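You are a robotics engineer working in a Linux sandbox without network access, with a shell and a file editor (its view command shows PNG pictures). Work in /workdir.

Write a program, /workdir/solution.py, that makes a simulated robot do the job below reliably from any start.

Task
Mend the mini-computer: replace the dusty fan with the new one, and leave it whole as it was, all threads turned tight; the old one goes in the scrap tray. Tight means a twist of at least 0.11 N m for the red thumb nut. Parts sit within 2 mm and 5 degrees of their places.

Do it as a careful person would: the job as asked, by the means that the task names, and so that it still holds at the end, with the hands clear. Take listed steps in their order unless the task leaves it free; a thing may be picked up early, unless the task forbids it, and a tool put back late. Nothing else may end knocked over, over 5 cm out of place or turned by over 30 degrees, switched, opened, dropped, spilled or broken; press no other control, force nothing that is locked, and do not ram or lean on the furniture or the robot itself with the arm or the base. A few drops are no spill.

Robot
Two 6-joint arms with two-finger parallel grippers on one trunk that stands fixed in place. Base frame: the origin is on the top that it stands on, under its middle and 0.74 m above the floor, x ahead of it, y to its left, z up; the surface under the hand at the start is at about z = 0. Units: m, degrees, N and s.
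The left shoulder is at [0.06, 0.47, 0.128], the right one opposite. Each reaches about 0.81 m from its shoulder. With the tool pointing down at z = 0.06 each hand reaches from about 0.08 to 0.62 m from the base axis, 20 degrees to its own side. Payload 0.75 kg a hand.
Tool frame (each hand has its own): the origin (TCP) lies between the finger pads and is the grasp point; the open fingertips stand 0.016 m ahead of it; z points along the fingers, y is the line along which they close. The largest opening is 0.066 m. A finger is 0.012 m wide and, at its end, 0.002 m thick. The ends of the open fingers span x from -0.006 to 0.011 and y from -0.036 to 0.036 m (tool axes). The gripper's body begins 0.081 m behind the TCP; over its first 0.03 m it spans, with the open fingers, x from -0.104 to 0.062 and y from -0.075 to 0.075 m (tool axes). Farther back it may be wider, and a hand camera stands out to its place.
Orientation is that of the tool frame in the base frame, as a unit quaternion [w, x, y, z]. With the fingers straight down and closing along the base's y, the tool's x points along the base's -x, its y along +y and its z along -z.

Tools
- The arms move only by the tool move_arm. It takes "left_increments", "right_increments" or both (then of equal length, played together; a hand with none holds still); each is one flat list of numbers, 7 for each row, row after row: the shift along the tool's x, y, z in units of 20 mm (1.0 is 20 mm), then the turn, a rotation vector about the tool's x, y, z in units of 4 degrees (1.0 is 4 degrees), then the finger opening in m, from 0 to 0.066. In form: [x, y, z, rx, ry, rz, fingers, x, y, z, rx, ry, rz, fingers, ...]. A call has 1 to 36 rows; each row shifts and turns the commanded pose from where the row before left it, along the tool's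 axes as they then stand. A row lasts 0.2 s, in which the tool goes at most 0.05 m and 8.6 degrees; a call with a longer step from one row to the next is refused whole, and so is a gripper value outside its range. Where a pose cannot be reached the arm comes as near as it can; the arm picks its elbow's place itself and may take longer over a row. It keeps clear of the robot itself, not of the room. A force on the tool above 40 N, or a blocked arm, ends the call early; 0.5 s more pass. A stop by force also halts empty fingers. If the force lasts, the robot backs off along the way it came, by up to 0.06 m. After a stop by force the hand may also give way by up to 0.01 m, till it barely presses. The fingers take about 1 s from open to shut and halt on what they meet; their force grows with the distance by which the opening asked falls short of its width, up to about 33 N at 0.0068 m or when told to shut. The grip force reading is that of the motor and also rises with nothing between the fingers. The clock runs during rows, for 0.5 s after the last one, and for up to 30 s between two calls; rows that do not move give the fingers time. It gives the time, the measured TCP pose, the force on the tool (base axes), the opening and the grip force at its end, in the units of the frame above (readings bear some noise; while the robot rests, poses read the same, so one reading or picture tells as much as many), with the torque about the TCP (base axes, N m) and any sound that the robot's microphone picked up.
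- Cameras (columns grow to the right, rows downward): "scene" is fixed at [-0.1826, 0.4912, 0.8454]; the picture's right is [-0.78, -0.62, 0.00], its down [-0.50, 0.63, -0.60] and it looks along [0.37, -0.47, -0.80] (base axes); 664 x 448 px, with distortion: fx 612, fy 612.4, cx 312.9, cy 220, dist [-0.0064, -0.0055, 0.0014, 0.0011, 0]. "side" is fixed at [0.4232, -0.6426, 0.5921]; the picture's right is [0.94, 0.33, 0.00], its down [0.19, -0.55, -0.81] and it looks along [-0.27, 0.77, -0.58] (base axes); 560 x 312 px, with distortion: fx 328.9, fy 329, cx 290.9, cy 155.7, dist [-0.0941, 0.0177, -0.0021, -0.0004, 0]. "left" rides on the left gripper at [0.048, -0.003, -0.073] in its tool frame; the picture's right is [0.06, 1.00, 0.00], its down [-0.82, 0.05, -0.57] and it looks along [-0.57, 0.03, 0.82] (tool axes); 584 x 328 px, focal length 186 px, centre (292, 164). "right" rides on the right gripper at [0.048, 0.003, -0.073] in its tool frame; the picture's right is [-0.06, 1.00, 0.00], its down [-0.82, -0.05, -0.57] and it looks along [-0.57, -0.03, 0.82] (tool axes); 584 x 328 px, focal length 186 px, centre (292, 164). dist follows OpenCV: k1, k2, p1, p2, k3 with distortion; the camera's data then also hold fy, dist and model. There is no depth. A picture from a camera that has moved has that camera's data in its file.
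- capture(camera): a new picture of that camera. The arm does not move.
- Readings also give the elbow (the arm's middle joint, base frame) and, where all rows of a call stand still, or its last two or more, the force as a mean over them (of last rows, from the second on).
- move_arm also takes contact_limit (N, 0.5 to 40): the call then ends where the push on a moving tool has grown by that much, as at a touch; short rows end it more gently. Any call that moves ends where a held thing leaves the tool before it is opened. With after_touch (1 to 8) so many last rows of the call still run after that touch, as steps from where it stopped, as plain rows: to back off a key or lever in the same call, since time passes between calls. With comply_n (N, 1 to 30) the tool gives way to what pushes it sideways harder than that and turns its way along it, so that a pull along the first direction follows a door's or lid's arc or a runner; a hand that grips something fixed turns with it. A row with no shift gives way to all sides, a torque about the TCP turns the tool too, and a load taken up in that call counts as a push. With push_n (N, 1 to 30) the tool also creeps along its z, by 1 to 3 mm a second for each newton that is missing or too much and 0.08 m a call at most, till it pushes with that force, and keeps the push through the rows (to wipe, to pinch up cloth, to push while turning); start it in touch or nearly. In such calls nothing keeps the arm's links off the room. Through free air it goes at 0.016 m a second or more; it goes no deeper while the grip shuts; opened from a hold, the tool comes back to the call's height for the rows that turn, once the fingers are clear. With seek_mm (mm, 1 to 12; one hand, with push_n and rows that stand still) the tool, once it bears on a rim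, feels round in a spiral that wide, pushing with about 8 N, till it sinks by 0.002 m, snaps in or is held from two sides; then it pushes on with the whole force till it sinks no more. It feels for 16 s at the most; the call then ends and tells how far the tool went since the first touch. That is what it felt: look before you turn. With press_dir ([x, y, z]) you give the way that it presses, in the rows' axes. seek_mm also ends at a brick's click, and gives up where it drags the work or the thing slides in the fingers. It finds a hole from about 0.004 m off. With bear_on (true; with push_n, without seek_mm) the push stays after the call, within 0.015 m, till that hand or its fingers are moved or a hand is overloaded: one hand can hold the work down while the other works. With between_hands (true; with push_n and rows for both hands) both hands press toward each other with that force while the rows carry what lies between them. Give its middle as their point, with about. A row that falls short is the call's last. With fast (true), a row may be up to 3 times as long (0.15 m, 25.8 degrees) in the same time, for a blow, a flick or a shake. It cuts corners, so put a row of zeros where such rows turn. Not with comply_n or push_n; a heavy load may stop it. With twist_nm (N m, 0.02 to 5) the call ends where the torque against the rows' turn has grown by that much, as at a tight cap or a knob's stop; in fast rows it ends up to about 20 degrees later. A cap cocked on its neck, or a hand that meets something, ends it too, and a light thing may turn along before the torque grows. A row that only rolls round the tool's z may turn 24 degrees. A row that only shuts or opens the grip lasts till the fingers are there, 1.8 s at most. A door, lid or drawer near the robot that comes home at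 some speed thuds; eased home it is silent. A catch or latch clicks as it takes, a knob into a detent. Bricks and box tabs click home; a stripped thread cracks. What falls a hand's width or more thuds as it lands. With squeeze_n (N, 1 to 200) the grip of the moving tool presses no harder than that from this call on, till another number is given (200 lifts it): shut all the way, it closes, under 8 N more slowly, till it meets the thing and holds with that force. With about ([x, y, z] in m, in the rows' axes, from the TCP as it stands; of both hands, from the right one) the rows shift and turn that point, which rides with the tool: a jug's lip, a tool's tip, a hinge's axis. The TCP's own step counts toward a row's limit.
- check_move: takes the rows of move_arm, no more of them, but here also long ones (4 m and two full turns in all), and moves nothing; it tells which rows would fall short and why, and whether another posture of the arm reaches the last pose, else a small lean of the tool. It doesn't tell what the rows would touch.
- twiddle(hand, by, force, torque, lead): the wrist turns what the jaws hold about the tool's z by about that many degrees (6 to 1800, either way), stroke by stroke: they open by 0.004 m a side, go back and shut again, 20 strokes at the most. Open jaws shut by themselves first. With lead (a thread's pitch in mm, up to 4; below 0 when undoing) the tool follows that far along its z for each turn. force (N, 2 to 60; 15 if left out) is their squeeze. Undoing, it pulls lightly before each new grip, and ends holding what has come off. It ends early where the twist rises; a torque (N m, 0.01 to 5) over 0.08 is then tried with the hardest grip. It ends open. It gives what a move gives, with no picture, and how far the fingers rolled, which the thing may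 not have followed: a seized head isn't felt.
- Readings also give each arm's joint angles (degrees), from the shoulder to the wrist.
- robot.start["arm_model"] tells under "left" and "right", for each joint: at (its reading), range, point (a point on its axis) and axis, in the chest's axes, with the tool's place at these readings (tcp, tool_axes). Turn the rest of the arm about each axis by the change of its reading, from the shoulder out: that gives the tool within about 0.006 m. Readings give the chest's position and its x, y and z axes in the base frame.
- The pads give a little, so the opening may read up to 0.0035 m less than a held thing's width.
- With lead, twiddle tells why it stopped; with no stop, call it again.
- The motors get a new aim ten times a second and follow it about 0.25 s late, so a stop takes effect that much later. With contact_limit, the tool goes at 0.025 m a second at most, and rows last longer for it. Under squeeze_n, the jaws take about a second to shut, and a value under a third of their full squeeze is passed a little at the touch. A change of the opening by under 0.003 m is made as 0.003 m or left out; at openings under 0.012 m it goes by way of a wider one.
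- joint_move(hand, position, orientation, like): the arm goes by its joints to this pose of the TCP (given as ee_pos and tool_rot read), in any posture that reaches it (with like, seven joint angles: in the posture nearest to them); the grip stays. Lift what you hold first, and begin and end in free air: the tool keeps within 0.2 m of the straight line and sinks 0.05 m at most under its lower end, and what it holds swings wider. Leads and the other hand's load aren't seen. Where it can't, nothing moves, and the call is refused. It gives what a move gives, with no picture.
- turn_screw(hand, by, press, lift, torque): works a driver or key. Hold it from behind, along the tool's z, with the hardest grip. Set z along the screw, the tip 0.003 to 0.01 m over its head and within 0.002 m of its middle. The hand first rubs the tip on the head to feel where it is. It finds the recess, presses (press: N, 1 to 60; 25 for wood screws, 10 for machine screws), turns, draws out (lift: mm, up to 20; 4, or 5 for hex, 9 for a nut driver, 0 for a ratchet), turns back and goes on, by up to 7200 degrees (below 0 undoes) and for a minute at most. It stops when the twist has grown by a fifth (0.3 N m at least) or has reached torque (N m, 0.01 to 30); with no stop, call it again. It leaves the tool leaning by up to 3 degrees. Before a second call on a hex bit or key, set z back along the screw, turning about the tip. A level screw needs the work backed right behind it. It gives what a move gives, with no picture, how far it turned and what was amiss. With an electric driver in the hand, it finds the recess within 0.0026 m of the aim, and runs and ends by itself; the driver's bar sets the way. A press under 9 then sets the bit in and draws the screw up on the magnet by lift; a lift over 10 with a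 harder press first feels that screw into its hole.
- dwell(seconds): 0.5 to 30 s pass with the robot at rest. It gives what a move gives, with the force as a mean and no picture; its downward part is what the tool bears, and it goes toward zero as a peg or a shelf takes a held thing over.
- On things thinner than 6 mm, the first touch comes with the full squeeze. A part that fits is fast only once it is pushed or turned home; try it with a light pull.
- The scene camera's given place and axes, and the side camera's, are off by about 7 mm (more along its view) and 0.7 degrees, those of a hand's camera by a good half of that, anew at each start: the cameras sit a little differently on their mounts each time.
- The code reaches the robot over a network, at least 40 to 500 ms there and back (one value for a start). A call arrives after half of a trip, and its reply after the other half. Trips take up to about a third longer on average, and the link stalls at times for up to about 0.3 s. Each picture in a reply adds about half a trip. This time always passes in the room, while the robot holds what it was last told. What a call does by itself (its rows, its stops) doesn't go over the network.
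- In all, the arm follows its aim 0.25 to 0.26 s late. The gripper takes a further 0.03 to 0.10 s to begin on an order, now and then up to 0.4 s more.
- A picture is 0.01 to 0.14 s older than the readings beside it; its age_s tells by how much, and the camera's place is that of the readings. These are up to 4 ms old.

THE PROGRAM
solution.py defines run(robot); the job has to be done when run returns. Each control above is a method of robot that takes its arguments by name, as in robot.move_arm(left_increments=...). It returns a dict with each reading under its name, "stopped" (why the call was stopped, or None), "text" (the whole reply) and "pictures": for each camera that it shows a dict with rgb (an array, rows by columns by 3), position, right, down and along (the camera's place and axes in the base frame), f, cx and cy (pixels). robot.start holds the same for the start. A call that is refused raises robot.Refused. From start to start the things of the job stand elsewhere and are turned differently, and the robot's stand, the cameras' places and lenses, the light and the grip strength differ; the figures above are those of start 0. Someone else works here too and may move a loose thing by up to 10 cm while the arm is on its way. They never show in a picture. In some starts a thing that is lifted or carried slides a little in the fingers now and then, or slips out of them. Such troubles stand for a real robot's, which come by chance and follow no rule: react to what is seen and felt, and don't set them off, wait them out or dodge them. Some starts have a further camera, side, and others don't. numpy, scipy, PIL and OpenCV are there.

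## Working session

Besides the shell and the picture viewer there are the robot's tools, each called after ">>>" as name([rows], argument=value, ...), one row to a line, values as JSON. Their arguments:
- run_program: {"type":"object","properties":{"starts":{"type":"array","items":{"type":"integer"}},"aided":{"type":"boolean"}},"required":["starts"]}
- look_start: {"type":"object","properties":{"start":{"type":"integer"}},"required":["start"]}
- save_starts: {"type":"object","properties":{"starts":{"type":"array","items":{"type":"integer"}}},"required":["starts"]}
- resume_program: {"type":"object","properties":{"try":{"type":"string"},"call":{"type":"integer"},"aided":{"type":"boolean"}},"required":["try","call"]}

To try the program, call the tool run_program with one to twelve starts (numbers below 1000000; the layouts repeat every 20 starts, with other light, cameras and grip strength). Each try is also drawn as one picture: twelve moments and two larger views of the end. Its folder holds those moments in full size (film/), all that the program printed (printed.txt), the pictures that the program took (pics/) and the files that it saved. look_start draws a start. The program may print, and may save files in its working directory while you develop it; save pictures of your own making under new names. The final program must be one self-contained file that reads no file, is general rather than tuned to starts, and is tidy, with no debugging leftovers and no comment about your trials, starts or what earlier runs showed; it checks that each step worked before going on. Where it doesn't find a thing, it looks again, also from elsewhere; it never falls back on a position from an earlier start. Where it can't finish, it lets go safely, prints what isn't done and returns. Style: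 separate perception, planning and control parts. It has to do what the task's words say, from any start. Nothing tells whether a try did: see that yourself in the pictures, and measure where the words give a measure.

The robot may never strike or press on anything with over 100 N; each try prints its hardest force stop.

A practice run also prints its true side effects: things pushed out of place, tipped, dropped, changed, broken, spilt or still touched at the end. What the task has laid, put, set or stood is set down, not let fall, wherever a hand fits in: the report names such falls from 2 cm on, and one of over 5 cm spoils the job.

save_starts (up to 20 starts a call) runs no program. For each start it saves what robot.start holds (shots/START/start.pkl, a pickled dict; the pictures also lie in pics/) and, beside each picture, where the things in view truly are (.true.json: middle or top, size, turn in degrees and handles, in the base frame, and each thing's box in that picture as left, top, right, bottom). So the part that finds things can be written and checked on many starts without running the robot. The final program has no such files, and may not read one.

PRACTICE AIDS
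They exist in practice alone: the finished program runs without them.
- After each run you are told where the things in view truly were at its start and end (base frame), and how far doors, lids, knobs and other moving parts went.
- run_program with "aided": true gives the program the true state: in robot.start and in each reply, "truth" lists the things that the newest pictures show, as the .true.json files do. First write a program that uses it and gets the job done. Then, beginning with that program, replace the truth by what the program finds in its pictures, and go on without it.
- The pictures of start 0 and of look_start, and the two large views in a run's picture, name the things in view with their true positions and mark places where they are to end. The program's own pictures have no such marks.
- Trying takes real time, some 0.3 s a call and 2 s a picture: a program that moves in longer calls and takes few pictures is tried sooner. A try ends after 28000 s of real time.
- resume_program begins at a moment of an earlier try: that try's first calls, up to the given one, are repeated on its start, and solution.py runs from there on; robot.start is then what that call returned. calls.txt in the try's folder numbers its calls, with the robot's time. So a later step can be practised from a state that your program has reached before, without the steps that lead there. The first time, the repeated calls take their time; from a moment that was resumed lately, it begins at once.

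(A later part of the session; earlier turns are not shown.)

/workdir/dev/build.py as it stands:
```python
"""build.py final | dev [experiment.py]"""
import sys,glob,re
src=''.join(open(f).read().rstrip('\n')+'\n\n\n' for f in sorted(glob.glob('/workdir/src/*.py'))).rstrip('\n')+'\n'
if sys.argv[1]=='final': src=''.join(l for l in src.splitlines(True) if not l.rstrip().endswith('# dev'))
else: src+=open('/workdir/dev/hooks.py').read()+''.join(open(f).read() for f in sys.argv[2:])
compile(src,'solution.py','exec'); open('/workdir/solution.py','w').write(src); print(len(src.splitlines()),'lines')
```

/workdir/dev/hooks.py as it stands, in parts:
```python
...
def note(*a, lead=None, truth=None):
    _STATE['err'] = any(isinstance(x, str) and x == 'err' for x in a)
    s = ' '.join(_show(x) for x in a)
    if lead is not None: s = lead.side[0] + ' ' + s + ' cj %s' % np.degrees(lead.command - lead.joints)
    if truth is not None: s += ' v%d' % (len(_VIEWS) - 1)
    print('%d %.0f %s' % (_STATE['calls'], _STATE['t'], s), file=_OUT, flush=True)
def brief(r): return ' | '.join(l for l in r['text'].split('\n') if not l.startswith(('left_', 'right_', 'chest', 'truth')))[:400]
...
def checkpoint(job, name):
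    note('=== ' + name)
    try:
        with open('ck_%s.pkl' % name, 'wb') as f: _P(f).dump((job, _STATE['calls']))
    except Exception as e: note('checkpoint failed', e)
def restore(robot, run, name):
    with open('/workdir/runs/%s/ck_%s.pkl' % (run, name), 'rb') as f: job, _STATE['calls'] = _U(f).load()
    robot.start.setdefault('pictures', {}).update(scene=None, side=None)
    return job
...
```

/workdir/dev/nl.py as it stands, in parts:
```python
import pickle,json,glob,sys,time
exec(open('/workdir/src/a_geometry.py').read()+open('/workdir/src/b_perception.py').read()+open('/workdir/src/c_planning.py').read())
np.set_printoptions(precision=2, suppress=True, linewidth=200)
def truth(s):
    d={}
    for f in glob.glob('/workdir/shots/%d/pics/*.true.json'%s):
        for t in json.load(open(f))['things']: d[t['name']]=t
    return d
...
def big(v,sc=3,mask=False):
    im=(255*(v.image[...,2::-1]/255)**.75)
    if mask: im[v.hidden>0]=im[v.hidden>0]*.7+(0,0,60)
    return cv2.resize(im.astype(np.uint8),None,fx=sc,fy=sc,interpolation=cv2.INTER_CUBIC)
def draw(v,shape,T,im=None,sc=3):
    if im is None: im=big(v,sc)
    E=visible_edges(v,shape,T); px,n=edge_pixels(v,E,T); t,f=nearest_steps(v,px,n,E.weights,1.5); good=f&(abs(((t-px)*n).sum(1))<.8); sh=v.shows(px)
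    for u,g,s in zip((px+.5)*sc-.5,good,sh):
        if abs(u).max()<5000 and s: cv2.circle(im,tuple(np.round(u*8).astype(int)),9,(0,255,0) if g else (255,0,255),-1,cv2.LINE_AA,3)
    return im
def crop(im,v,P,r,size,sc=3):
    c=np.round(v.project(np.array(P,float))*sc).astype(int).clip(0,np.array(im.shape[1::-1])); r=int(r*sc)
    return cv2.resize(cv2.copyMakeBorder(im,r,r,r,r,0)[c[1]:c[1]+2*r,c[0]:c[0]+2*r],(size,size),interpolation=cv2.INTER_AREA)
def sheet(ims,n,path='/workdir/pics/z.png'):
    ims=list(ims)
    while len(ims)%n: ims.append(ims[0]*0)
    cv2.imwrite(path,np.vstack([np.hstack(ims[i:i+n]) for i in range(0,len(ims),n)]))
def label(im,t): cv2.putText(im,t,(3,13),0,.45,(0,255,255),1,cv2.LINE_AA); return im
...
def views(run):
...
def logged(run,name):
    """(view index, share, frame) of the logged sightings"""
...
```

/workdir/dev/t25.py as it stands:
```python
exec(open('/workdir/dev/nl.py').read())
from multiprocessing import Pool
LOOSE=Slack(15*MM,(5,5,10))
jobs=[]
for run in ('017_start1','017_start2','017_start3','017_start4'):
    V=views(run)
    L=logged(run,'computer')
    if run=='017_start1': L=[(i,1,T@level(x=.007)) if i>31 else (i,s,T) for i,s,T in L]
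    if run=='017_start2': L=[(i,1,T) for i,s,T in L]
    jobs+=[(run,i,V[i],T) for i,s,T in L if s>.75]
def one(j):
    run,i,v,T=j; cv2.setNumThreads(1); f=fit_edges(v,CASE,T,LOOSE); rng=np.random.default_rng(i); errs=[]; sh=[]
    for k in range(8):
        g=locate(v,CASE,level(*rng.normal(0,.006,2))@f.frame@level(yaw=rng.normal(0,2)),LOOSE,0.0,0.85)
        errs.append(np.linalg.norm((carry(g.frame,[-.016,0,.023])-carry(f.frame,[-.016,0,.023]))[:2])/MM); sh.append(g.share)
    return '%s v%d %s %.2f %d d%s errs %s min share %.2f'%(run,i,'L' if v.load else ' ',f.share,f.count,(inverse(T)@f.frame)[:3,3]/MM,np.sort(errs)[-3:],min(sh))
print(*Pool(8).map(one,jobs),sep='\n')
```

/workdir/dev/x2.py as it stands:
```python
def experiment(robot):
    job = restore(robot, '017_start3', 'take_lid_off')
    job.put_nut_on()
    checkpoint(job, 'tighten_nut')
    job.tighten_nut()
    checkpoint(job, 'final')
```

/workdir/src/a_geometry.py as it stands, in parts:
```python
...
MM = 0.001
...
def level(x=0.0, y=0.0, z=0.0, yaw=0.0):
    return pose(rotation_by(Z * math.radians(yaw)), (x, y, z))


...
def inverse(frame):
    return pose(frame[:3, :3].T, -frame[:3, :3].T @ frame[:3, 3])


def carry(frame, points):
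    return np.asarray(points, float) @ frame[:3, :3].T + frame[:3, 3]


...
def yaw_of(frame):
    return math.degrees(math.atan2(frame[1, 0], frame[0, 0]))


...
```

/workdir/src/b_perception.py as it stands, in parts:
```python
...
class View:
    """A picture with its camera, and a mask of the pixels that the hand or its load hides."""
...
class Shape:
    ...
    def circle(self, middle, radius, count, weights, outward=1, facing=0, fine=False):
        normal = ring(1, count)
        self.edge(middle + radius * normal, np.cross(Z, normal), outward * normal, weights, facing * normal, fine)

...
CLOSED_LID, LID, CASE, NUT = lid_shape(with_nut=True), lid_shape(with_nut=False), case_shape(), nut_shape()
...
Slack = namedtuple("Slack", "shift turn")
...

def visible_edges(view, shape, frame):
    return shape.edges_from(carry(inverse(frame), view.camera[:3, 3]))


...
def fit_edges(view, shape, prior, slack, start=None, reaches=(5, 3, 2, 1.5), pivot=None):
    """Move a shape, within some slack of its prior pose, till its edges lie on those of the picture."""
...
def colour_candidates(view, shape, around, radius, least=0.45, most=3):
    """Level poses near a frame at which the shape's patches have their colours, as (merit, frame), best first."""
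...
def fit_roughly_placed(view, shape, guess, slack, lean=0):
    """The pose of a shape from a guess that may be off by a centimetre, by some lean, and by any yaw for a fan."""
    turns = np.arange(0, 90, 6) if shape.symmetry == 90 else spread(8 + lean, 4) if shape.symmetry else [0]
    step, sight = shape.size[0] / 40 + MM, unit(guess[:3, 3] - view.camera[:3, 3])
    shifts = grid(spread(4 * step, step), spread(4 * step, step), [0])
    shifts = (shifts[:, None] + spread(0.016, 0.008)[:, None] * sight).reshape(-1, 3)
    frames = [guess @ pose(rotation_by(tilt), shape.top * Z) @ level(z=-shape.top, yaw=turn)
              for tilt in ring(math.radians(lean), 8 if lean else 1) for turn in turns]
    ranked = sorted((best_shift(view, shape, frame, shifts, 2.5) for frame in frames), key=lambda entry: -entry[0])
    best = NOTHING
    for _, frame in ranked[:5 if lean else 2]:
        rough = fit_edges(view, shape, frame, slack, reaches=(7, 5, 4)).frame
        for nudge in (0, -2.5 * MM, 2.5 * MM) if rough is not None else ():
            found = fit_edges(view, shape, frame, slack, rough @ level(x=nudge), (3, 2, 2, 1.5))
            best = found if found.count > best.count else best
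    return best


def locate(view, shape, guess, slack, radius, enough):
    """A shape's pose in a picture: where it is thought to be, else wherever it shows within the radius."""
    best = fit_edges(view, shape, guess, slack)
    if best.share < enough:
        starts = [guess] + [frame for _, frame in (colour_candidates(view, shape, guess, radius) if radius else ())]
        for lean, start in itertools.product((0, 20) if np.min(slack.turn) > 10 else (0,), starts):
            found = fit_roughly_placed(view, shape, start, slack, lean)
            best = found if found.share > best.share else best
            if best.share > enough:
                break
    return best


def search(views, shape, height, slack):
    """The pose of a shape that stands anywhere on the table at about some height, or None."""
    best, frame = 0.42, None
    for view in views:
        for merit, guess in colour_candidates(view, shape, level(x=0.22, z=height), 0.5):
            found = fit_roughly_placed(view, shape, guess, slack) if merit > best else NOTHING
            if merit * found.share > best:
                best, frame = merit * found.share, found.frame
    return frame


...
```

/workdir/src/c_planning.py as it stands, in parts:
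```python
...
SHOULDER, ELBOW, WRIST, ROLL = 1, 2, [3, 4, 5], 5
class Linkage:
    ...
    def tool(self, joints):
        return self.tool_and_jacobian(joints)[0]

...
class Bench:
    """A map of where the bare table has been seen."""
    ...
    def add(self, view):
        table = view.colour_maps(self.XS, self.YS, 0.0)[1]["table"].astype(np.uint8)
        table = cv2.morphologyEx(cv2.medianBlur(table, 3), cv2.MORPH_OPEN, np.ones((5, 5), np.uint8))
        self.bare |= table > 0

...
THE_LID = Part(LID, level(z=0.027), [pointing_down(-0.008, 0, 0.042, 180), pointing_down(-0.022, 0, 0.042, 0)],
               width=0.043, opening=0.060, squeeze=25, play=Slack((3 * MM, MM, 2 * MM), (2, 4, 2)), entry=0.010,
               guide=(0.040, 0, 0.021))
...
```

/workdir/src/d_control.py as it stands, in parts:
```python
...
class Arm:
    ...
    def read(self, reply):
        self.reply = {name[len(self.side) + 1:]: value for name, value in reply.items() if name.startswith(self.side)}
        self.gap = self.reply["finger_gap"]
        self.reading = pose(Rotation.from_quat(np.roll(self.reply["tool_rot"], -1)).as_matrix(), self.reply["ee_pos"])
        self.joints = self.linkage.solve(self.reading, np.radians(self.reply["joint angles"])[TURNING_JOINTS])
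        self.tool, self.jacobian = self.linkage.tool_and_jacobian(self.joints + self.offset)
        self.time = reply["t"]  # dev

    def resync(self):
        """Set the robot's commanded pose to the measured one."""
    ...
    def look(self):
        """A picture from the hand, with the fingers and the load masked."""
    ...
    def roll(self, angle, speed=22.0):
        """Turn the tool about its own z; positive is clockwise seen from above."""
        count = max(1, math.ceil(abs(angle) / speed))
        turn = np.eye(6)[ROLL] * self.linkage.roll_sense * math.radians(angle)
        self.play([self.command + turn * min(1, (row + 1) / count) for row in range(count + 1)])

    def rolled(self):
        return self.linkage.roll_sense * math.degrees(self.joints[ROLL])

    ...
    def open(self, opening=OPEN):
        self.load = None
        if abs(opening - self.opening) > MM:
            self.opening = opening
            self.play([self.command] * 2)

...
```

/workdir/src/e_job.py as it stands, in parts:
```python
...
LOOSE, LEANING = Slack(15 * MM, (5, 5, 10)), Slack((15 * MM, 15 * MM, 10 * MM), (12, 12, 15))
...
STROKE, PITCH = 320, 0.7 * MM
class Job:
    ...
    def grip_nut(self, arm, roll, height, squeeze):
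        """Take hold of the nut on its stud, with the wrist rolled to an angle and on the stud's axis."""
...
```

```bash
cd /workdir && python3 - <<'E'
p='src/b_perception.py'; s=open(p).read()
old=s[s.index('def locate('):s.index('def search(')]
s=s.replace(old,'''def locate(view, shape, guess, slack, radius, enough):
    """A shape's pose in a picture: where it is thought to be, else wherever it shows within the radius."""
    best = better(fit_edges(view, shape, guess, slack), fit_roughly_placed(view, shape, guess, slack))
    if best.share < enough:
        starts = [guess] + [frame for _, frame in (colour_candidates(view, shape, guess, radius) if radius else ())]
        for lean, start in list(itertools.product((0, 20) if np.min(slack.turn) > 10 else (0,), starts))[1:]:
            best = better(best, fit_roughly_placed(view, shape, start, slack, lean))
            if best.share > enough:
                break
    return best


''')
s=s.replace('''            found = fit_edges(view, shape, frame, slack, rough @ level(x=nudge), (3, 2, 2, 1.5))
            best = found if found.count > best.count else best
''','''            best = better(best, fit_edges(view, shape, frame, slack, rough @ level(x=nudge), (3, 2, 2, 1.5)))
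''')
s=s.replace('''def visible_edges(''','''def better(first, second):
    """The sighting that matches the picture better; the first one if there is little between them."""
    return second if second.share * second.count > 1.03 * first.share * first.count else first


def visible_edges(''')
open(p,'w').write(s)
E
time python3 dev/t25.py | awk '{print $1,$2,$(NF-6),$(NF-5),$(NF-4),$(NF-3),$NF}' | column -c 200; python3 dev/build.py dev dev/x2.py
```

```text
1401 linesbash: column: command not found

real	0m19.576s
user	0m33.845s
sys	0m0.763s
```

>>> resume_program(try="017_start3", call=97, aided=true)

```text
start 3: the program ran to its end; ended at 292 s after 63 calls; force stops 0; side effects: pc nut is still touched; picture: runs/019_start3/film.png
truly, at the start (base frame, m): mini-computer middle [0.133, 0.079, 0.029], turned -93.0 degrees; new fan middle [0.29, -0.259, 0.015], turned 89.0 degrees; finned lid middle [0.133, 0.079, 0.046], turned -93.0 degrees; red thumb nut middle [0.131, 0.039, 0.058], turned -93.0 degrees; scrap top [0.197, 0.283, 0.004], turned -90.0 degrees; mini-computer leaflet middle [0.425, 0.005, 0.133], turned -90.0 degrees; new parts tray middle [0.244, -0.23, 0.008], turned -96.0 degrees; scrap tray middle [0.197, 0.283, 0.014], turned -90.0 degrees
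truly, at the end (base frame, m): mini-computer middle [0.133, 0.079, 0.029], turned -93.0 degrees; new fan middle [0.29, -0.259, 0.015], turned 89.0 degrees; finned lid middle [0.133, 0.079, 0.046], turned -93.0 degrees; red thumb nut middle [0.131, 0.039, 0.059], turned -122.0 degrees; scrap top [0.197, 0.283, 0.004], turned -90.0 degrees; scrap tray middle [0.197, 0.283, 0.014], turned -90.0 degrees; new parts tray middle [0.244, -0.23, 0.008], turned -96.0 degrees; mini-computer leaflet middle [0.425, 0.005, 0.133], turned -90.0 degrees; mended phone middle [0.118, -0.75, 0.008], turned -84.0 degrees
```

```bash
cd /workdir && python3 dev/t25.py | awk '{printf "%s %s %s | ", $2,$(NF-3),$NF}'; echo; sed -n '13,200p' runs/019_start3/out.txt | cut -c1-170
```

```text
v18 0.21] 0.84 | v19 0.05] 0.96 | v20 0.01] 0.89 | v21 1.33] 0.71 | v37 0.02] 0.96 | v43 0.01] 0.96 | v49 2.44] 0.83 | v55 0.02] 0.95 | v24 0.01] 0.96 | v25 0.] 0.96 | v26 0.01] 0.94 | v36 0.01] 1.00 | v18 0.01] 0.90 | v19 0.02] 0.93 | v20 0.01] 0.91 | v26 0.] 0.94 | v31 0.01] 0.94 | v32 0.02] 0.90 | v33 0.03] 0.92 | v34 0.01] 0.94 | v20 0.01] 0.80 | v21 0.01] 0.85 | v22 0.01] 0.85 | v37 ] 0.89 | v38 0.07] 0.85 | v39 0.01] 0.79 | v40 5.13] 0.69 | v42 1.05] 0.56 | v43 0.05] 0.84 | v44 0.04] 0.85 | 
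115 205 l go 1 [136.34  41.29 104.  ] err [-1.05  1.02 -4.25  0.5   0.06  0.14] cj [ 0.01 -2.37  0.08 -0.11 -0.23  0.31]
117 209 l go 1 [136.34  41.14 120.34] err [-1.25  0.64  1.02 -0.17 -0.03 -0.16] cj [ 0.09 -2.04 -1.04  0.21  0.33  0.05]
118 209 held thumb nut 0.86 36 <-0.3 0.0 21.3 y-0.1 t0.1,-0.3>
118 209 see lid 0.94 59 <139.2 81.3 27.1 y-93.9 t-0.1,-0.3> v4
119 211 l go 1 [136.04  41.52  99.34] err [-0.36 -0.73 -0.69 -0.22 -0.03  0.16] cj [ 0.2  -0.24  0.19 -0.1  -0.59  0.27]
120 211 held thumb nut 0.81 34 <-0.3 0.1 21.3 y-0.1 t0.1,-0.4>
120 211 see lid 1.00 55 <138.8 81.5 27.0 y-94.0 t-0.1,-0.2> v5
121 213 l go 1 [135.88  41.6   84.32] err [ 0.78  0.1  -0.81  0.35  0.12  0.12] cj [ 0.07  0.04 -0.09 -0.04 -0.23  0.28]
122 213 held thumb nut 0.88 37 <-0.6 0.2 21.3 y-0.1 t0.1,-0.4>
122 213 see lid 0.99 45 <138.1 81.6 26.6 y-93.9 t-0.1,-0.1> v6
122 213 l aim 0 miss [ 0.51 -0.99  0.01] turn 0.00 cj [ 0.07  0.04 -0.09 -0.04 -0.23  0.28]
123 218 l aim 1 miss [ 0.54 -0.55  0.  ] turn -0.23 cj [ 0.04 -0.3  -0.32  0.03  0.19  0.03]
124 224 l aim 2 miss [ 0.06 -0.01  0.  ] turn 0.18 cj [ 0.01 -0.42 -0.31  0.08  0.17  0.17]
124 224 seated at 75.33
125 225 sink [135.13  42.25  77.94] to 77.33 lean -0.05 [0.1, 2.9, 2.7]
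126 226 sink [135.22  42.46  75.16] to 77.33 lean 0.00 [-1.2, 6.3, 3.3]
127 227 sink [135.22  42.46  75.16] to 71.33 lean 0.53 [0.1, 7.0, 9.4]
128 228 sink [135.12  42.17  74.25] to 71.33 lean 0.88 [-2.1, 7.4, 9.9]
129 230 sink [135.41  42.22  70.24] to 71.33 lean 0.00 [-2.2, 6.2, 11.0]
129 230 placed <38.8 -0.0 48.9 y173.6 t-0.1,1.1>
129 230 === tighten_nut
134 240 see lid 1.00 109 <137.7 81.9 26.8 y-93.9 t0.1,0.4> v7
135 242 l go 1 [135.39  41.86  74.88] err [-0.16  0.69 -0.51  0.04 -0.22 -0.17] cj [ 0.18 -2.46  0.16 -0.28 -0.39  0.31]
137 245 shut 19.10 6.30 [135.64  40.57  75.48]
138 249 stroke 1 <40.5 0.7 74.9 y-145.9 t-0.4,-0.0> [0.21, -0.04, 0.0] 0.09
141 254 see lid 0.99 111 <138.3 81.7 26.9 y-94.1 t0.1,0.2> v8
143 257 shut 19.40 8.00 [135.86  40.37  75.31]
144 261 stroke 2 <40.2 0.6 75.3 y-145.4 t-0.4,-0.0> [0.36, 0.01, 0.01] -0.18
147 266 see lid 1.00 115 <138.8 81.5 27.0 y-94.1 t-0.0,0.0> v9
151 272 l go 4 [135.98  41.69  73.63] err [ 0.31 -0.46  0.92 -0.03 -0.39  0.26] cj [ 0.13 -0.84 -0.16 -0.11  0.05  0.11]
153 276 shut 19.40 6.60 [136.18  42.46  72.91]
154 279 stroke 3 <40.3 0.4 72.7 y-146.0 t-0.2,-0.1> [-0.14, -0.12, 0.02] -0.11
157 284 see lid 0.98 108 <138.8 81.7 27.1 y-94.0 t0.2,0.1> v10
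159 288 shut 19.60 5.00 [135.97  41.76  72.7 ]
160 292 stroke 4 <39.8 -0.2 72.5 y-145.5 t-0.6,0.0> [-0.12, -0.09, 0.02] -0.13
160 292 === final
160 292 end; real 124.26
```

```bash
cd /workdir && cat > dev/x3.py <<'E'
def experiment(robot):
    job = restore(robot, '019_start3', 'final'); arm = job.out[0]
    def tr():
        arm.look(); T={t['name']:t for t in _STATE['truth']}
        return [(n[:8],T[n]['yaw'],T[n]['centre']) for n in ('red thumb nut','mini-computer','finned lid') if n in T]
    def lag(): return math.degrees((arm.command - arm.joints)[ROLL])
    for stroke in range(2):
        job.grip_nut(arm, -STROKE / 2, 0.0505, squeeze=6)
        for k in range(4):
            arm.roll(80); note(stroke, k, arm.reply['moment'], lag(), arm.reply['finger_force'], tr())
    for sq in (10,15):
        job.grip_nut(arm, -STROKE / 2, 0.050, squeeze=sq)
        for k in range(8):
            arm.roll(3); note(sq, k, arm.reply['moment'], lag(), arm.reply['finger_force'], tr())
    checkpoint(job, 'final')
E
python3 dev/build.py dev dev/x3.py
```

```text
1410 lines
```

>>> resume_program(try="019_start3", call=160, aided=true)

```text
start 3: the program ran to its end; ended at 359 s after 69 calls; force stops 0; side effects: pc nut is still touched; picture: runs/020_start3/film.png
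truly, at the start (base frame, m): mini-computer middle [0.133, 0.079, 0.029], turned -93.0 degrees; new fan middle [0.29, -0.259, 0.015], turned 89.0 degrees; finned lid middle [0.133, 0.079, 0.046], turned -93.0 degrees; red thumb nut middle [0.131, 0.039, 0.058], turned -93.0 degrees; scrap top [0.197, 0.283, 0.004], turned -90.0 degrees; mini-computer leaflet middle [0.425, 0.005, 0.133], turned -90.0 degrees; new parts tray middle [0.244, -0.23, 0.008], turned -96.0 degrees; scrap tray middle [0.197, 0.283, 0.014], turned -90.0 degrees
truly, at the end (base frame, m): mini-computer middle [0.133, 0.079, 0.029], turned -93.0 degrees; new fan middle [0.29, -0.259, 0.015], turned 89.0 degrees; finned lid middle [0.133, 0.079, 0.046], turned -93.0 degrees; red thumb nut middle [0.131, 0.039, 0.058], turned -45.0 degrees; scrap top [0.197, 0.283, 0.004], turned -90.0 degrees; scrap tray middle [0.197, 0.283, 0.014], turned -90.0 degrees; new parts tray middle [0.244, -0.23, 0.008], turned -96.0 degrees; mini-computer leaflet middle [0.425, 0.005, 0.133], turned -90.0 degrees; mended phone middle [0.118, -0.75, 0.008], turned -84.0 degrees
```

```bash
cd /workdir && cat runs/020_start3/out.txt | cut -c1-220
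```

```text
163 297 see lid 1.00 107 <139.1 81.2 27.0 y-94.1 t-0.1,-0.1> v0
165 300 shut 19.40 5.70 [136.2   41.84  73.01]
167 302 0 0 [0.34, -0.01, -0.02] -0.14 5.60 [('red thum', 159.0, [0.131, 0.039, 0.059]), ('mini-com', -93.0, [0.133, 0.079, 0.029]), ('finned l', -93.0, [0.133, 0.079, 0.046])]
169 303 0 1 [0.36, -0.03, -0.06] -0.10 5.60 [('red thum', 81.0, [0.131, 0.039, 0.059]), ('mini-com', -93.0, [0.133, 0.079, 0.029]), ('finned l', -93.0, [0.133, 0.079, 0.046])]
171 305 0 2 [0.34, 0.02, -0.04] -0.21 5.00 [('red thum', 3.0, [0.131, 0.039, 0.059]), ('mini-com', -93.0, [0.133, 0.079, 0.029]), ('finned l', -93.0, [0.133, 0.079, 0.046])]
173 307 0 3 [-0.06, -0.09, 0.03] -0.41 5.00 [('red thum', -74.0, [0.131, 0.039, 0.059]), ('mini-com', -93.0, [0.133, 0.079, 0.029]), ('finned l', -93.0, [0.133, 0.079, 0.046])]
176 312 see lid 1.00 109 <138.7 81.5 27.1 y-94.1 t-0.0,-0.0> v5
178 316 shut 19.40 7.00 [135.94  41.53  72.79]
180 317 1 0 [0.36, 0.01, 0.0] -0.23 7.20 [('red thum', -154.0, [0.131, 0.039, 0.058]), ('mini-com', -93.0, [0.133, 0.079, 0.029]), ('finned l', -93.0, [0.133, 0.079, 0.046])]
182 319 1 1 [0.12, 0.18, 0.07] -0.15 7.20 [('red thum', 126.0, [0.131, 0.039, 0.058]), ('mini-com', -93.0, [0.133, 0.079, 0.029]), ('finned l', -93.0, [0.133, 0.079, 0.046])]
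184 321 1 2 [0.23, -0.05, 0.03] -0.16 6.70 [('red thum', 46.0, [0.131, 0.039, 0.058]), ('mini-com', -93.0, [0.133, 0.079, 0.029]), ('finned l', -93.0, [0.133, 0.079, 0.046])]
186 323 1 3 [0.11, -0.09, 0.07] -0.03 8.60 [('red thum', -29.0, [0.131, 0.039, 0.058]), ('mini-com', -93.0, [0.133, 0.079, 0.029]), ('finned l', -93.0, [0.133, 0.079, 0.046])]
189 328 see lid 1.00 108 <138.9 81.6 27.0 y-94.0 t0.1,0.1> v10
190 330 l go 1 [136.34  41.55  71.5 ] err [-0.86 -0.04 -0.48 -0.07 -0.27  0.  ] cj [ 0.16 -0.9  -0.11  0.22 -0.02 -0.23]
192 333 shut 19.10 9.00 [136.2   41.4   71.85]
194 334 10 0 [0.32, -0.05, 0.03] -0.02 8.30 [('red thum', -29.0, [0.131, 0.039, 0.058]), ('mini-com', -93.0, [0.133, 0.079, 0.029]), ('finned l', -93.0, [0.133, 0.079, 0.046])]
196 335 10 1 [-0.34, 0.06, 0.14] -0.35 8.50 [('red thum', -29.0, [0.131, 0.039, 0.058]), ('mini-com', -93.0, [0.133, 0.079, 0.029]), ('finned l', -93.0, [0.133, 0.079, 0.046])]
198 336 10 2 [0.35, -0.05, 0.05] -0.45 8.80 [('red thum', -32.0, [0.131, 0.039, 0.058]), ('mini-com', -93.0, [0.133, 0.079, 0.029]), ('finned l', -93.0, [0.133, 0.079, 0.046])]
200 338 10 3 [0.2, 0.16, 0.12] -0.62 8.50 [('red thum', -34.0, [0.131, 0.039, 0.058]), ('mini-com', -93.0, [0.133, 0.079, 0.029]), ('finned l', -93.0, [0.133, 0.079, 0.046])]
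202 339 10 4 [-0.3, -0.2, 0.09] -0.48 8.80 [('red thum', -37.0, [0.131, 0.039, 0.058]), ('mini-com', -93.0, [0.133, 0.079, 0.029]), ('finned l', -93.0, [0.133, 0.079, 0.046])]
204 340 10 5 [0.18, 0.15, 0.15] -0.54 8.40 [('red thum', -39.0, [0.131, 0.039, 0.058]), ('mini-com', -93.0, [0.133, 0.079, 0.029]), ('finned l', -93.0, [0.133, 0.079, 0.046])]
206 341 10 6 [-0.31, -0.19, 0.16] -0.62 8.20 [('red thum', -41.0, [0.131, 0.039, 0.058]), ('mini-com', -93.0, [0.133, 0.079, 0.029]), ('finned l', -93.0, [0.133, 0.079, 0.046])]
208 342 10 7 [0.24, 0.17, 0.14] -0.64 8.30 [('red thum', -42.0, [0.131, 0.039, 0.058]), ('mini-com', -93.0, [0.133, 0.079, 0.029]), ('finned l', -93.0, [0.133, 0.079, 0.046])]
211 346 see lid 1.00 110 <139.0 81.5 27.0 y-94.0 t0.1,0.0> v19
213 348 shut 19.10 15.70 [136.26  41.3   72.12]
215 350 15 0 [-0.27, -0.19, 0.1] -0.20 15.80 [('red thum', -42.0, [0.131, 0.039, 0.058]), ('mini-com', -93.0, [0.133, 0.079, 0.029]), ('finned l', -93.0, [0.133, 0.079, 0.046])]
217 351 15 1 [0.32, -0.06, 0.02] -0.47 16.30 [('red thum', -42.0, [0.131, 0.039, 0.058]), ('mini-com', -93.0, [0.133, 0.079, 0.029]), ('finned l', -93.0, [0.133, 0.079, 0.046])]
219 352 15 2 [0.04, -0.06, 0.06] -0.41 15.70 [('red thum', -42.0, [0.131, 0.039, 0.058]), ('mini-com', -93.0, [0.133, 0.079, 0.029]), ('finned l', -93.0, [0.133, 0.079, 0.046])]
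221 353 15 3 [0.37, -0.05, 0.0] -0.13 15.20 [('red thum', -42.0, [0.131, 0.039, 0.058]), ('mini-com', -93.0, [0.133, 0.079, 0.029]), ('finned l', -93.0, [0.133, 0.079, 0.046])]
223 355 15 4 [-0.31, -0.19, 0.1] -0.32 15.50 [('red thum', -43.0, [0.131, 0.039, 0.058]), ('mini-com', -93.0, [0.133, 0.079, 0.029]), ('finned l', -93.0, [0.133, 0.079, 0.046])]
225 356 15 5 [0.25, -0.08, 0.05] -0.54 14.60 [('red thum', -43.0, [0.131, 0.039, 0.058]), ('mini-com', -93.0, [0.133, 0.079, 0.029]), ('finned l', -93.0, [0.133, 0.079, 0.046])]
227 357 15 6 [0.28, -0.03, 0.09] -0.36 14.60 [('red thum', -43.0, [0.131, 0.039, 0.058]), ('mini-com', -93.0, [0.133, 0.079, 0.029]), ('finned l', -93.0, [0.133, 0.079, 0.046])]
229 358 15 7 [-0.33, -0.23, 0.13] -0.24 14.90 [('red thum', -45.0, [0.131, 0.039, 0.058]), ('mini-com', -93.0, [0.133, 0.079, 0.029]), ('finned l', -93.0, [0.133, 0.079, 0.046])]
229 358 === final
229 358 end; real 87.25
```

```bash
cd /workdir && cat > dev/x3.py <<'E'
def experiment(robot):
    job = restore(robot, '020_start3', 'final'); arm = job.out[0]
    def tr():
        v=arm.look(); T={t['name']:t for t in _STATE['truth']}
        f=fit_edges(v,CLOSED_LID,job.where[CASE]@THE_LID.seat,LOOSE)
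        return [T[n]['yaw'] for n in ('red thumb nut','mini-computer') if n in T], 'seen %.1f'%yaw_of(f.frame)
    def lag(): return math.degrees((arm.command - arm.joints)[ROLL])
    def step(tag,a):
        arm.roll(a); m1=arm.reading[:3,2]@arm.reply['moment']; r=robot.dwell(seconds=1); arm.read(r)
        note(tag, 'roll',arm.rolled(), 'tau', m1, arm.reading[:3,2]@arm.reply['moment'], 'lag', lag(), 'grip', arm.reply['finger_force'], arm.gap/MM, tr(), brief(r)[:90] if 'sound' in r['text'].lower() else '')
    for k in range(8): step(15,5)
    job.grip_nut(arm, -STROKE / 2, 0.050, squeeze=200)
    for k in range(22): step(33,5)
    checkpoint(job, 'final')
E
python3 dev/build.py dev dev/x3.py
```

```text
1409 lines
```

>>> resume_program(try="020_start3", call=229, aided=true)

```text
start 3: the program ran to its end; ended at 452 s after 96 calls; force stops 0; side effects: pc nut is still touched; picture: runs/021_start3/film.png
truly, at the start (base frame, m): mini-computer middle [0.133, 0.079, 0.029], turned -93.0 degrees; new fan middle [0.29, -0.259, 0.015], turned 89.0 degrees; finned lid middle [0.133, 0.079, 0.046], turned -93.0 degrees; red thumb nut middle [0.131, 0.039, 0.058], turned -93.0 degrees; scrap top [0.197, 0.283, 0.004], turned -90.0 degrees; mini-computer leaflet middle [0.425, 0.005, 0.133], turned -90.0 degrees; new parts tray middle [0.244, -0.23, 0.008], turned -96.0 degrees; scrap tray middle [0.197, 0.283, 0.014], turned -90.0 degrees
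truly, at the end (base frame, m): mini-computer middle [0.134, 0.076, 0.029], turned -92.0 degrees; new fan middle [0.29, -0.259, 0.015], turned 89.0 degrees; finned lid middle [0.134, 0.076, 0.046], turned -92.0 degrees; red thumb nut middle [0.132, 0.036, 0.058], turned -73.0 degrees; scrap top [0.197, 0.283, 0.004], turned -90.0 degrees; scrap tray middle [0.197, 0.283, 0.014], turned -90.0 degrees; new parts tray middle [0.244, -0.23, 0.008], turned -96.0 degrees; mini-computer leaflet middle [0.425, 0.005, 0.133], turned -90.0 degrees; mended phone middle [0.118, -0.75, 0.008], turned -84.0 degrees
```

```bash
cd /workdir && cat runs/021_start3/out.txt | cut -c1-220
```

```text
232 361 15 roll -130.38 tau -0.23 -0.20 lag -0.41 grip 14.70 18.70 ([-49.0, -93.0], 'seen -94.1') 
235 364 15 roll -125.53 tau -0.20 -0.14 lag -0.56 grip 14.90 18.90 ([-50.0, -93.0], 'seen -94.1') 
238 367 15 roll -120.28 tau -0.09 -0.09 lag -0.31 grip 15.30 19.10 ([-51.0, -93.0], 'seen -94.1') 
241 370 15 roll -115.07 tau -0.08 -0.09 lag -0.10 grip 15.10 18.70 ([-51.0, -93.0], 'seen -94.1') 
244 373 15 roll -110.15 tau -0.04 -0.06 lag -0.17 grip 13.90 18.40 ([-51.0, -93.0], 'seen -94.1') 
247 376 15 roll -105.29 tau -0.11 -0.08 lag -0.32 grip 13.30 18.50 ([-51.0, -93.0], 'seen -94.1') 
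250 379 15 roll -99.97 tau -0.00 0.03 lag 0.00 grip 15.70 17.80 ([-51.0, -93.0], 'seen -94.1') 
253 382 15 roll -94.96 tau -0.07 0.02 lag 0.02 grip 14.10 17.30 ([-51.0, -93.0], 'seen -94.1') 
256 386 see lid 1.00 110 <139.2 81.3 27.1 y-94.1 t-0.1,-0.1> v8
257 387 l go 1 [136.2   41.57  71.5 ] err [-0.25 -0.22  0.27 -0.37 -0.25 -0.41] cj [ 0.02 -0.94 -0.06 -0.1  -0.15 -0.07]
259 390 shut 18.50 33.10 [136.16  41.8   71.21]
262 392 33 roll -155.96 tau -0.23 -0.10 lag -0.46 grip 32.60 18.50 ([-55.0, -93.0], 'seen -94.0') 
265 395 33 roll -151.11 tau -0.22 -0.12 lag -0.61 grip 33.30 18.50 ([-60.0, -93.0], 'seen -94.1') 
268 398 33 roll -146.15 tau -0.25 -0.19 lag -0.64 grip 33.30 18.50 ([-64.0, -93.0], 'seen -94.0') 
271 401 33 roll -140.95 tau -0.26 -0.13 lag -0.45 grip 32.90 18.50 ([-68.0, -93.0], 'seen -94.0') 
274 404 33 roll -136.31 tau -0.37 -0.15 lag -0.80 grip 32.70 18.70 ([-69.0, -93.0], 'seen -94.0') 
277 406 33 roll -130.81 tau -0.18 -0.10 lag -0.30 grip 32.60 18.70 ([-69.0, -93.0], 'seen -94.0') 
280 409 33 roll -125.82 tau -0.14 -0.13 lag -0.31 grip 32.60 18.70 ([-70.0, -93.0], 'seen -94.0') 
283 412 33 roll -120.53 tau -0.07 -0.04 lag -0.02 grip 32.80 18.50 ([-70.0, -93.0], 'seen -94.1') 
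286 415 33 roll -115.57 tau -0.12 -0.08 lag -0.06 grip 32.80 18.40 ([-70.0, -93.0], 'seen -94.1') 
289 418 33 roll -110.73 tau -0.29 -0.14 lag -0.23 grip 32.90 18.40 ([-71.0, -93.0], 'seen -94.1') 
292 421 33 roll -106.17 tau -0.36 -0.20 lag -0.67 grip 33.50 18.40 ([-72.0, -94.0], 'seen -94.1') 
295 423 33 roll -101.37 tau -0.29 -0.22 lag -0.86 grip 33.20 18.50 ([-73.0, -94.0], 'seen -94.2') 
298 426 33 roll -96.02 tau -0.05 -0.11 lag -0.52 grip 33.10 18.50 ([-73.0, -94.0], 'seen -94.2') 
301 429 33 roll -91.06 tau -0.12 -0.09 lag -0.55 grip 33.20 18.20 ([-73.0, -94.0], 'seen -94.3') 
304 432 33 roll -86.10 tau -0.20 -0.15 lag -0.59 grip 32.80 18.00 ([-73.0, -94.0], 'seen -94.3') 
307 435 33 roll -81.05 tau -0.22 -0.17 lag -0.55 grip 32.50 18.20 ([-74.0, -94.0], 'seen -94.3') 
310 438 33 roll -76.05 tau -0.15 -0.12 lag -0.54 grip 32.80 17.60 ([-74.0, -94.0], 'seen -94.2') 
313 440 33 roll -70.97 tau -0.10 -0.10 lag -0.46 grip 33.10 16.90 ([-74.0, -93.0], 'seen -94.2') 
316 443 33 roll -65.83 tau -0.15 -0.15 lag -0.33 grip 33.10 16.40 ([-74.0, -93.0], 'seen -94.2') 
319 446 33 roll -61.21 tau -0.23 -0.17 lag -0.70 grip 32.50 15.80 ([-74.0, -93.0], 'seen -94.1') 
322 449 33 roll -56.46 tau -0.27 -0.20 lag -0.95 grip 32.90 15.30 ([-74.0, -93.0], 'seen -93.7') 
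325 452 33 roll -51.34 tau -0.31 -0.22 lag -0.83 grip 33.20 13.10 ([-73.0, -92.0], 'seen -92.8') 
325 452 === final
325 452 end; real 148.10
```

```bash
cd /workdir && cat > dev/x3.py <<'E'
def experiment(robot):
    job = restore(robot, '019_start3', 'final'); arm = job.out[0]
    arm.read(robot.dwell(seconds=0.5)); arm.resync()
    def tr():
        v=arm.look(); T={t['name']:t for t in _STATE['truth']}
        return [T[n]['yaw'] for n in ('red thumb nut','mini-computer') if n in T], T['mini-computer']['centre']
    for lim in (0.05,0.08,0.11,0.14,0.17,0.2,0.25):
        job.grip_nut(arm, -60, 0.050, squeeze=200); r0=arm.rolled(); note('before',tr())
        r=robot.move_arm(left_increments=[0,0,0,0,0,0.5,0]*20, twist_nm=lim); arm.read(r)
        note(lim,'rolled',arm.rolled()-r0,'tau',arm.reading[:3,2]@arm.reply['moment'],arm.gap/MM,tr(),r['stopped'],'|',brief(r)[:200])
        arm.resync()
    checkpoint(job, 'final')
E
python3 dev/build.py dev dev/x3.py
```

```text
1407 lines
```

>>> resume_program(try="020_start3", call=186, aided=true)

```text
start 3: the program ran to its end; ended at 407 s after 75 calls; force stops 0; side effects: pc nut is still touched; picture: runs/022_start3/film.png
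truly, at the start (base frame, m): mini-computer middle [0.133, 0.079, 0.029], turned -93.0 degrees; new fan middle [0.29, -0.259, 0.015], turned 89.0 degrees; finned lid middle [0.133, 0.079, 0.046], turned -93.0 degrees; red thumb nut middle [0.131, 0.039, 0.058], turned -93.0 degrees; scrap top [0.197, 0.283, 0.004], turned -90.0 degrees; mini-computer leaflet middle [0.425, 0.005, 0.133], turned -90.0 degrees; new parts tray middle [0.244, -0.23, 0.008], turned -96.0 degrees; scrap tray middle [0.197, 0.283, 0.014], turned -90.0 degrees
truly, at the end (base frame, m): mini-computer middle [0.133, 0.08, 0.029], turned -94.0 degrees; new fan middle [0.29, -0.259, 0.015], turned 89.0 degrees; finned lid middle [0.133, 0.08, 0.046], turned -94.0 degrees; red thumb nut middle [0.13, 0.04, 0.058], turned -64.0 degrees; scrap top [0.197, 0.283, 0.004], turned -90.0 degrees; scrap tray middle [0.197, 0.283, 0.014], turned -90.0 degrees; new parts tray middle [0.244, -0.23, 0.008], turned -96.0 degrees; mini-computer leaflet middle [0.425, 0.005, 0.133], turned -90.0 degrees; mended phone middle [0.118, -0.75, 0.008], turned -84.0 degrees
```

```bash
cd /workdir && grep -v "see lid\| go \|shut" runs/022_start3/out.txt | cut -c1-330
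```

```text
171 336 before ([-29.0, -93.0], [0.133, 0.079, 0.029])
173 342 0.05 rolled 17.90 tau 0.10 18.50 ([-47.0, -93.0], [0.133, 0.079, 0.029]) stopped in row 10 (left hand): the torque grew by the amount asked; the commanded pose is now the measured one | t: 341.5 | left joints allow a turn about the tool's z of: [210.0, -130.0] | stopped in row 10 (left hand): the torque grew by the amoun
181 349 before ([-47.0, -93.0], [0.133, 0.079, 0.029])
183 350 0.08 rolled 0.99 tau 0.20 18.70 ([-46.0, -93.0], [0.133, 0.079, 0.029]) stopped in row 3 (left hand): the torque grew by the amount asked; the commanded pose is now the measured one | t: 350.4 | left joints allow a turn about the tool's z of: [230.0, -110.0] | stopped in row 3 (left hand): the torque grew by the amount a
192 360 before ([-46.0, -93.0], [0.133, 0.079, 0.029])
194 364 0.11 rolled 15.65 tau 0.17 18.40 ([-51.0, -93.0], [0.133, 0.079, 0.029]) stopped in row 9 (left hand): the torque grew by the amount asked; the commanded pose is now the measured one | t: 363.6 | left joints allow a turn about the tool's z of: [220.0, -130.0] | stopped in row 9 (left hand): the torque grew by the amount 
203 373 before ([-50.0, -93.0], [0.133, 0.079, 0.029])
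205 375 0.14 rolled 5.10 tau 0.07 18.70 ([-52.0, -93.0], [0.133, 0.079, 0.029]) stopped in row 4 (left hand): the torque grew by the amount asked; the commanded pose is now the measured one | t: 374.9 | left joints allow a turn about the tool's z of: [230.0, -120.0] | stopped in row 4 (left hand): the torque grew by the amount a
212 381 before ([-52.0, -94.0], [0.133, 0.08, 0.029])
214 382 0.17 rolled 1.75 tau 0.18 18.70 ([-54.0, -94.0], [0.133, 0.08, 0.029]) stopped in row 3 (left hand): the torque grew by the amount asked; the commanded pose is now the measured one | t: 382.3 | left joints allow a turn about the tool's z of: [230.0, -110.0] | stopped in row 3 (left hand): the torque grew by the amount as
222 390 before ([-54.0, -94.0], [0.133, 0.08, 0.029])
224 391 0.20 rolled 2.33 tau 0.19 18.70 ([-57.0, -94.0], [0.133, 0.08, 0.029]) stopped in row 3 (left hand): the torque grew by the amount asked; the commanded pose is now the measured one | t: 391.3 | left joints allow a turn about the tool's z of: [230.0, -110.0] | stopped in row 3 (left hand): the torque grew by the amount as
232 399 before ([-57.0, -94.0], [0.133, 0.08, 0.029])
234 406 0.25 rolled 31.61 tau 0.08 18.40 ([-64.0, -94.0], [0.133, 0.08, 0.029]) stopped in row 17 (left hand): the torque grew by the amount asked; the commanded pose is now the measured one | t: 406.4 | left joints allow a turn about the tool's z of: [200.0, -140.0] | stopped in row 17 (left hand): the torque grew by the amount
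235 407 === final
235 407 end; real 95.03
```

```bash
cd /workdir && cat > dev/t26.py <<'E'
exec(open('/workdir/dev/nl.py').read())
LOOSE=Slack(15*MM,(5,5,10))
ims=[]
for run in ('017_start1','017_start2','017_start3','017_start4','019_start3','020_start3'):
    V=views(run); out=[]
    for i,s,T in logged(run,'lid')[:12]:
        v=V[i]; t=v.truth['red thumb nut']['centre']
        if v.load or t[2]<.05: continue
        T=fit_edges(v,CLOSED_LID,T,LOOSE).frame@inverse(level(z=.027))
        g=locate(v,NUT,T@level(x=.04,z=.052),Slack((2*MM,2*MM,4*MM),.3),0,.6); h=locate(v,NUT,T@level(x=.04,z=.052),Slack((.1*MM,.1*MM,4*MM),.3),0,.6)
        out.append('v%d tz%d h%d: %.2f %s | %.2f %.1f'%(i,t[2]*1000-8,v.tool[2,3]*1000,g.share,(inverse(T)@g.frame)[:3,3]/MM,h.share,(inverse(T)@h.frame)[2,3]/MM))
        if len(out) in (4,9): ims.append(crop(draw(v,NUT,g.frame,big(v,6),6),v,carry(g.frame,[0,0,.01]),36,380,6))
    print(run,*out[2:],sep='\n')
sheet(ims[:8],4)
E
python3 dev/t26.py
```

```text
017_start1
v2 tz50 h113: 0.83 [39.62 -0.05 50.01] | 0.83 49.2
v3 tz50 h96: 0.92 [40.48  0.07 48.53] | 0.91 49.6
v4 tz51 h74: 0.89 [40.25  0.25 49.65] | 0.85 49.9
v5 tz51 h74: 0.83 [40.47  0.32 49.91] | 0.81 50.7
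v6 tz52 h72: 0.85 [40.09  0.26 51.08] | 0.83 51.2
v7 tz52 h72: 0.89 [41.42  0.43 49.72] | 0.77 51.9
v8 tz53 h75: 0.94 [40.59  0.4  51.52] | 0.77 52.6
v9 tz54 h76: 0.89 [41.36  0.06 50.93] | 0.87 50.7
v10 tz54 h76: 0.87 [41.45  0.53 51.17] | 0.87 51.2
017_start2
v7 tz50 h124: 0.89 [40.26 -0.09 50.41] | 0.89 49.9
v8 tz50 h113: 0.98 [38.8   0.52 47.43] | 0.94 49.9
v9 tz50 h93: 0.92 [38.23  0.81 46.8 ] | 0.89 49.8
v10 tz51 h72: 0.89 [38.06  0.79 48.  ] | 0.85 50.4
v11 tz51 h72: 0.87 [40.25 -0.08 51.28] | 0.87 51.0
v12 tz52 h73: 0.87 [40.33 -0.14 52.05] | 0.89 51.7
v13 tz52 h73: 0.85 [40.16  0.01 52.36] | 0.85 52.2
v14 tz53 h74: 0.87 [40.27 -0.07 53.09] | 0.87 52.8
v15 tz54 h75: 0.94 [38.51  0.64 51.65] | 0.91 51.1
v16 tz54 h76: 0.87 [39.73  0.23 53.94] | 0.92 51.9
017_start3
v2 tz50 h113: 0.98 [40.    0.15 50.15] | 0.96 49.9
v3 tz50 h95: 0.94 [38.61 -0.94 47.1 ] | 0.89 49.8
v4 tz51 h71: 0.87 [40.51  0.49 51.32] | 0.89 50.4
v5 tz51 h71: 0.91 [39.38 -0.48 50.12] | 0.87 51.0
v6 tz52 h72: 0.92 [39.42 -0.44 50.71] | 0.87 51.6
v7 tz52 h72: 0.89 [40.59  0.48 53.18] | 0.87 52.2
v8 tz53 h75: 0.92 [39.84 -0.08 52.65] | 0.89 52.8
v9 tz54 h74: 0.89 [39.15 -0.53 52.26] | 0.87 53.5
v10 tz54 h74: 0.87 [40.19 -0.02 53.98] | 0.85 53.8
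017_start4
v2 tz50 h114: 1.00 [39.   -0.23 47.59] | 0.94 49.6
v3 tz50 h95: 0.94 [38.97 -0.4  47.84] | 0.87 49.7
v4 tz51 h71: 0.91 [38.45 -0.69 48.2 ] | 0.85 50.4
v5 tz51 h68: 0.89 [38.78 -0.48 49.16] | 0.87 50.9
v6 tz52 h73: 0.94 [38.89 -0.48 49.81] | 0.89 51.4
v7 tz52 h73: 0.94 [38.56 -0.64 50.05] | 0.85 52.1
v8 tz53 h74: 0.91 [38.81 -0.52 51.11] | 0.89 52.8
v9 tz54 h75: 0.92 [39.03 -0.26 51.93] | 0.85 53.3
v10 tz54 h75: 0.92 [39.21 -0.52 52.32] | 0.89 53.5
019_start3
v9 tz52 h75: 0.85 [41.46 -0.01 54.5 ] | 0.83 52.6
v10 tz52 h72: 0.85 [41.29 -0.12 53.64] | 0.85 52.0
020_start3
v10 tz50 h72: 0.87 [41.91 -0.1  52.71] | 0.83 50.3
v19 tz50 h72: 0.83 [41.51 -0.23 52.16] | 0.83 50.2
```

View /workdir/pics/z.png

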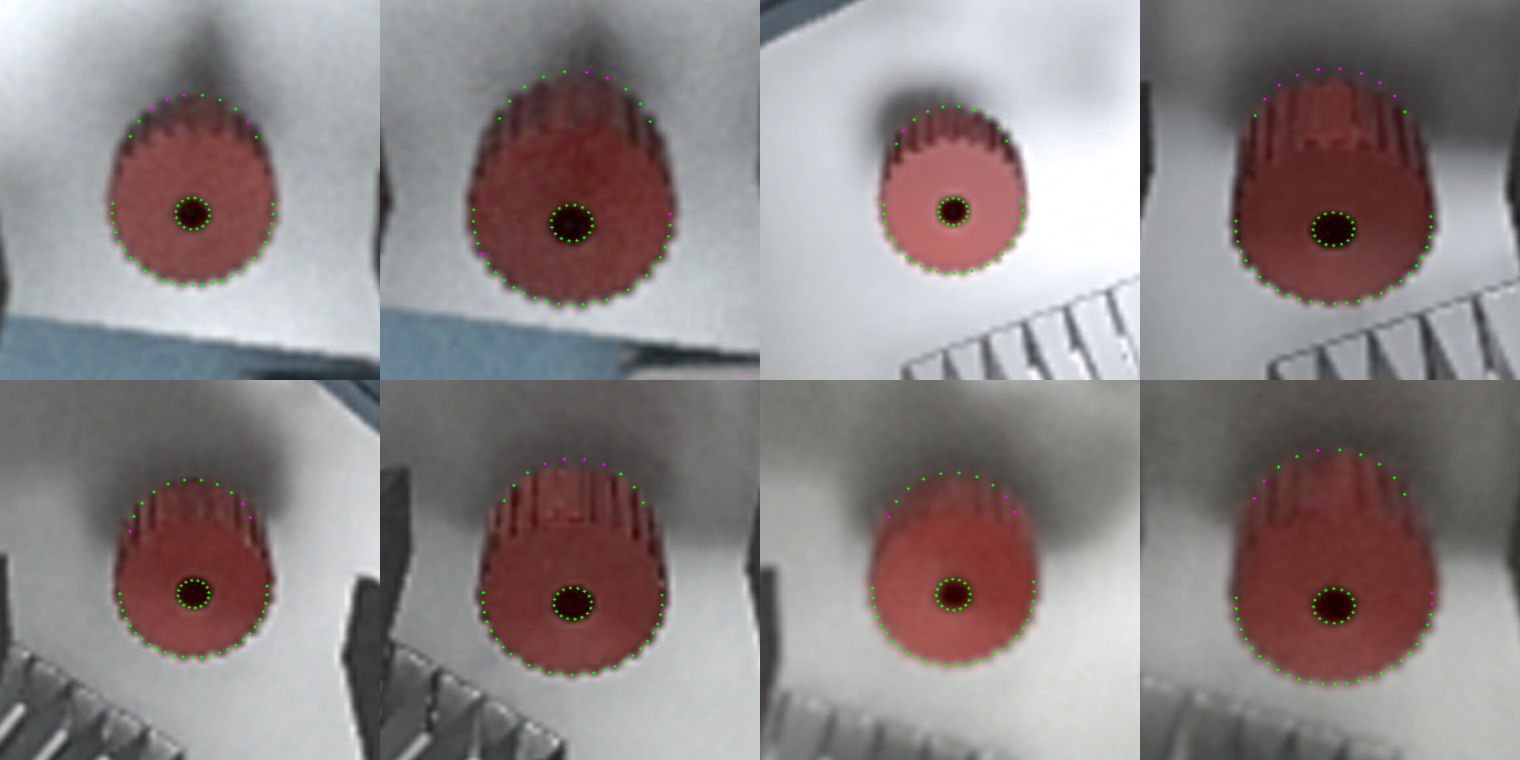

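```bash
cd /workdir && ls shots | tr '\n' ' '; cat > dev/t27.py <<'E'
exec(open('/workdir/dev/nl.py').read())
ims=[]; SC=2.2
def P(p): return (int((0.55-p[1])/Bench.CELL*SC*.68),int((0.65-p[0])/Bench.CELL*SC*.68))
for s in range(20):
    st=start(s); T=truth(s); b=Bench()
    for n in ('scene','side'):
        if n in st['pictures']: b.add(View(st['pictures'][n]))
    im=np.where(b.bare[::-1,::-1,None],np.uint8([200,170,140]),np.uint8([60,60,60])); im=cv2.resize(im,None,fx=SC*.68,fy=SC*.68,interpolation=0)
    for n,c in (('mini-computer',(255,255,255)),('scrap tray',(0,0,255)),('new parts tray',(200,150,255)),('mini-computer leaflet',(0,255,255)),('new fan',(255,0,0))):
        if n in T:
            t=T[n]; F=level(*t['centre'][:2],0,t['yaw']); cv2.polylines(im,[np.array([P(p) for p in carry(F,np.array([[1,1,0],[1,-1,0],[-1,-1,0],[-1,1,0]])*t['size']/2)])],True,c,1)
    for y in (.47,-.47):
        for r in (.22,.55): cv2.circle(im,P((.06,y)),int(r/Bench.CELL*SC*.68),(0,160,0),1)
    cv2.circle(im,P((0,0)),int(.05/Bench.CELL*SC*.68),(0,0,0),1)
    ims.append(label(im,'%d%s'%(s,' side' if 'side' in st['pictures'] else '')))
sheet(ims,5)
E
python3 dev/t27.py
```

```text
0 1 10 11 12 13 14 15 16 17 18 19 2 20 21 22 23 24 25 26 27 28 29 3 30 31 32 33 34 35 36 37 38 39 4 5 6 7 8 9 
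```

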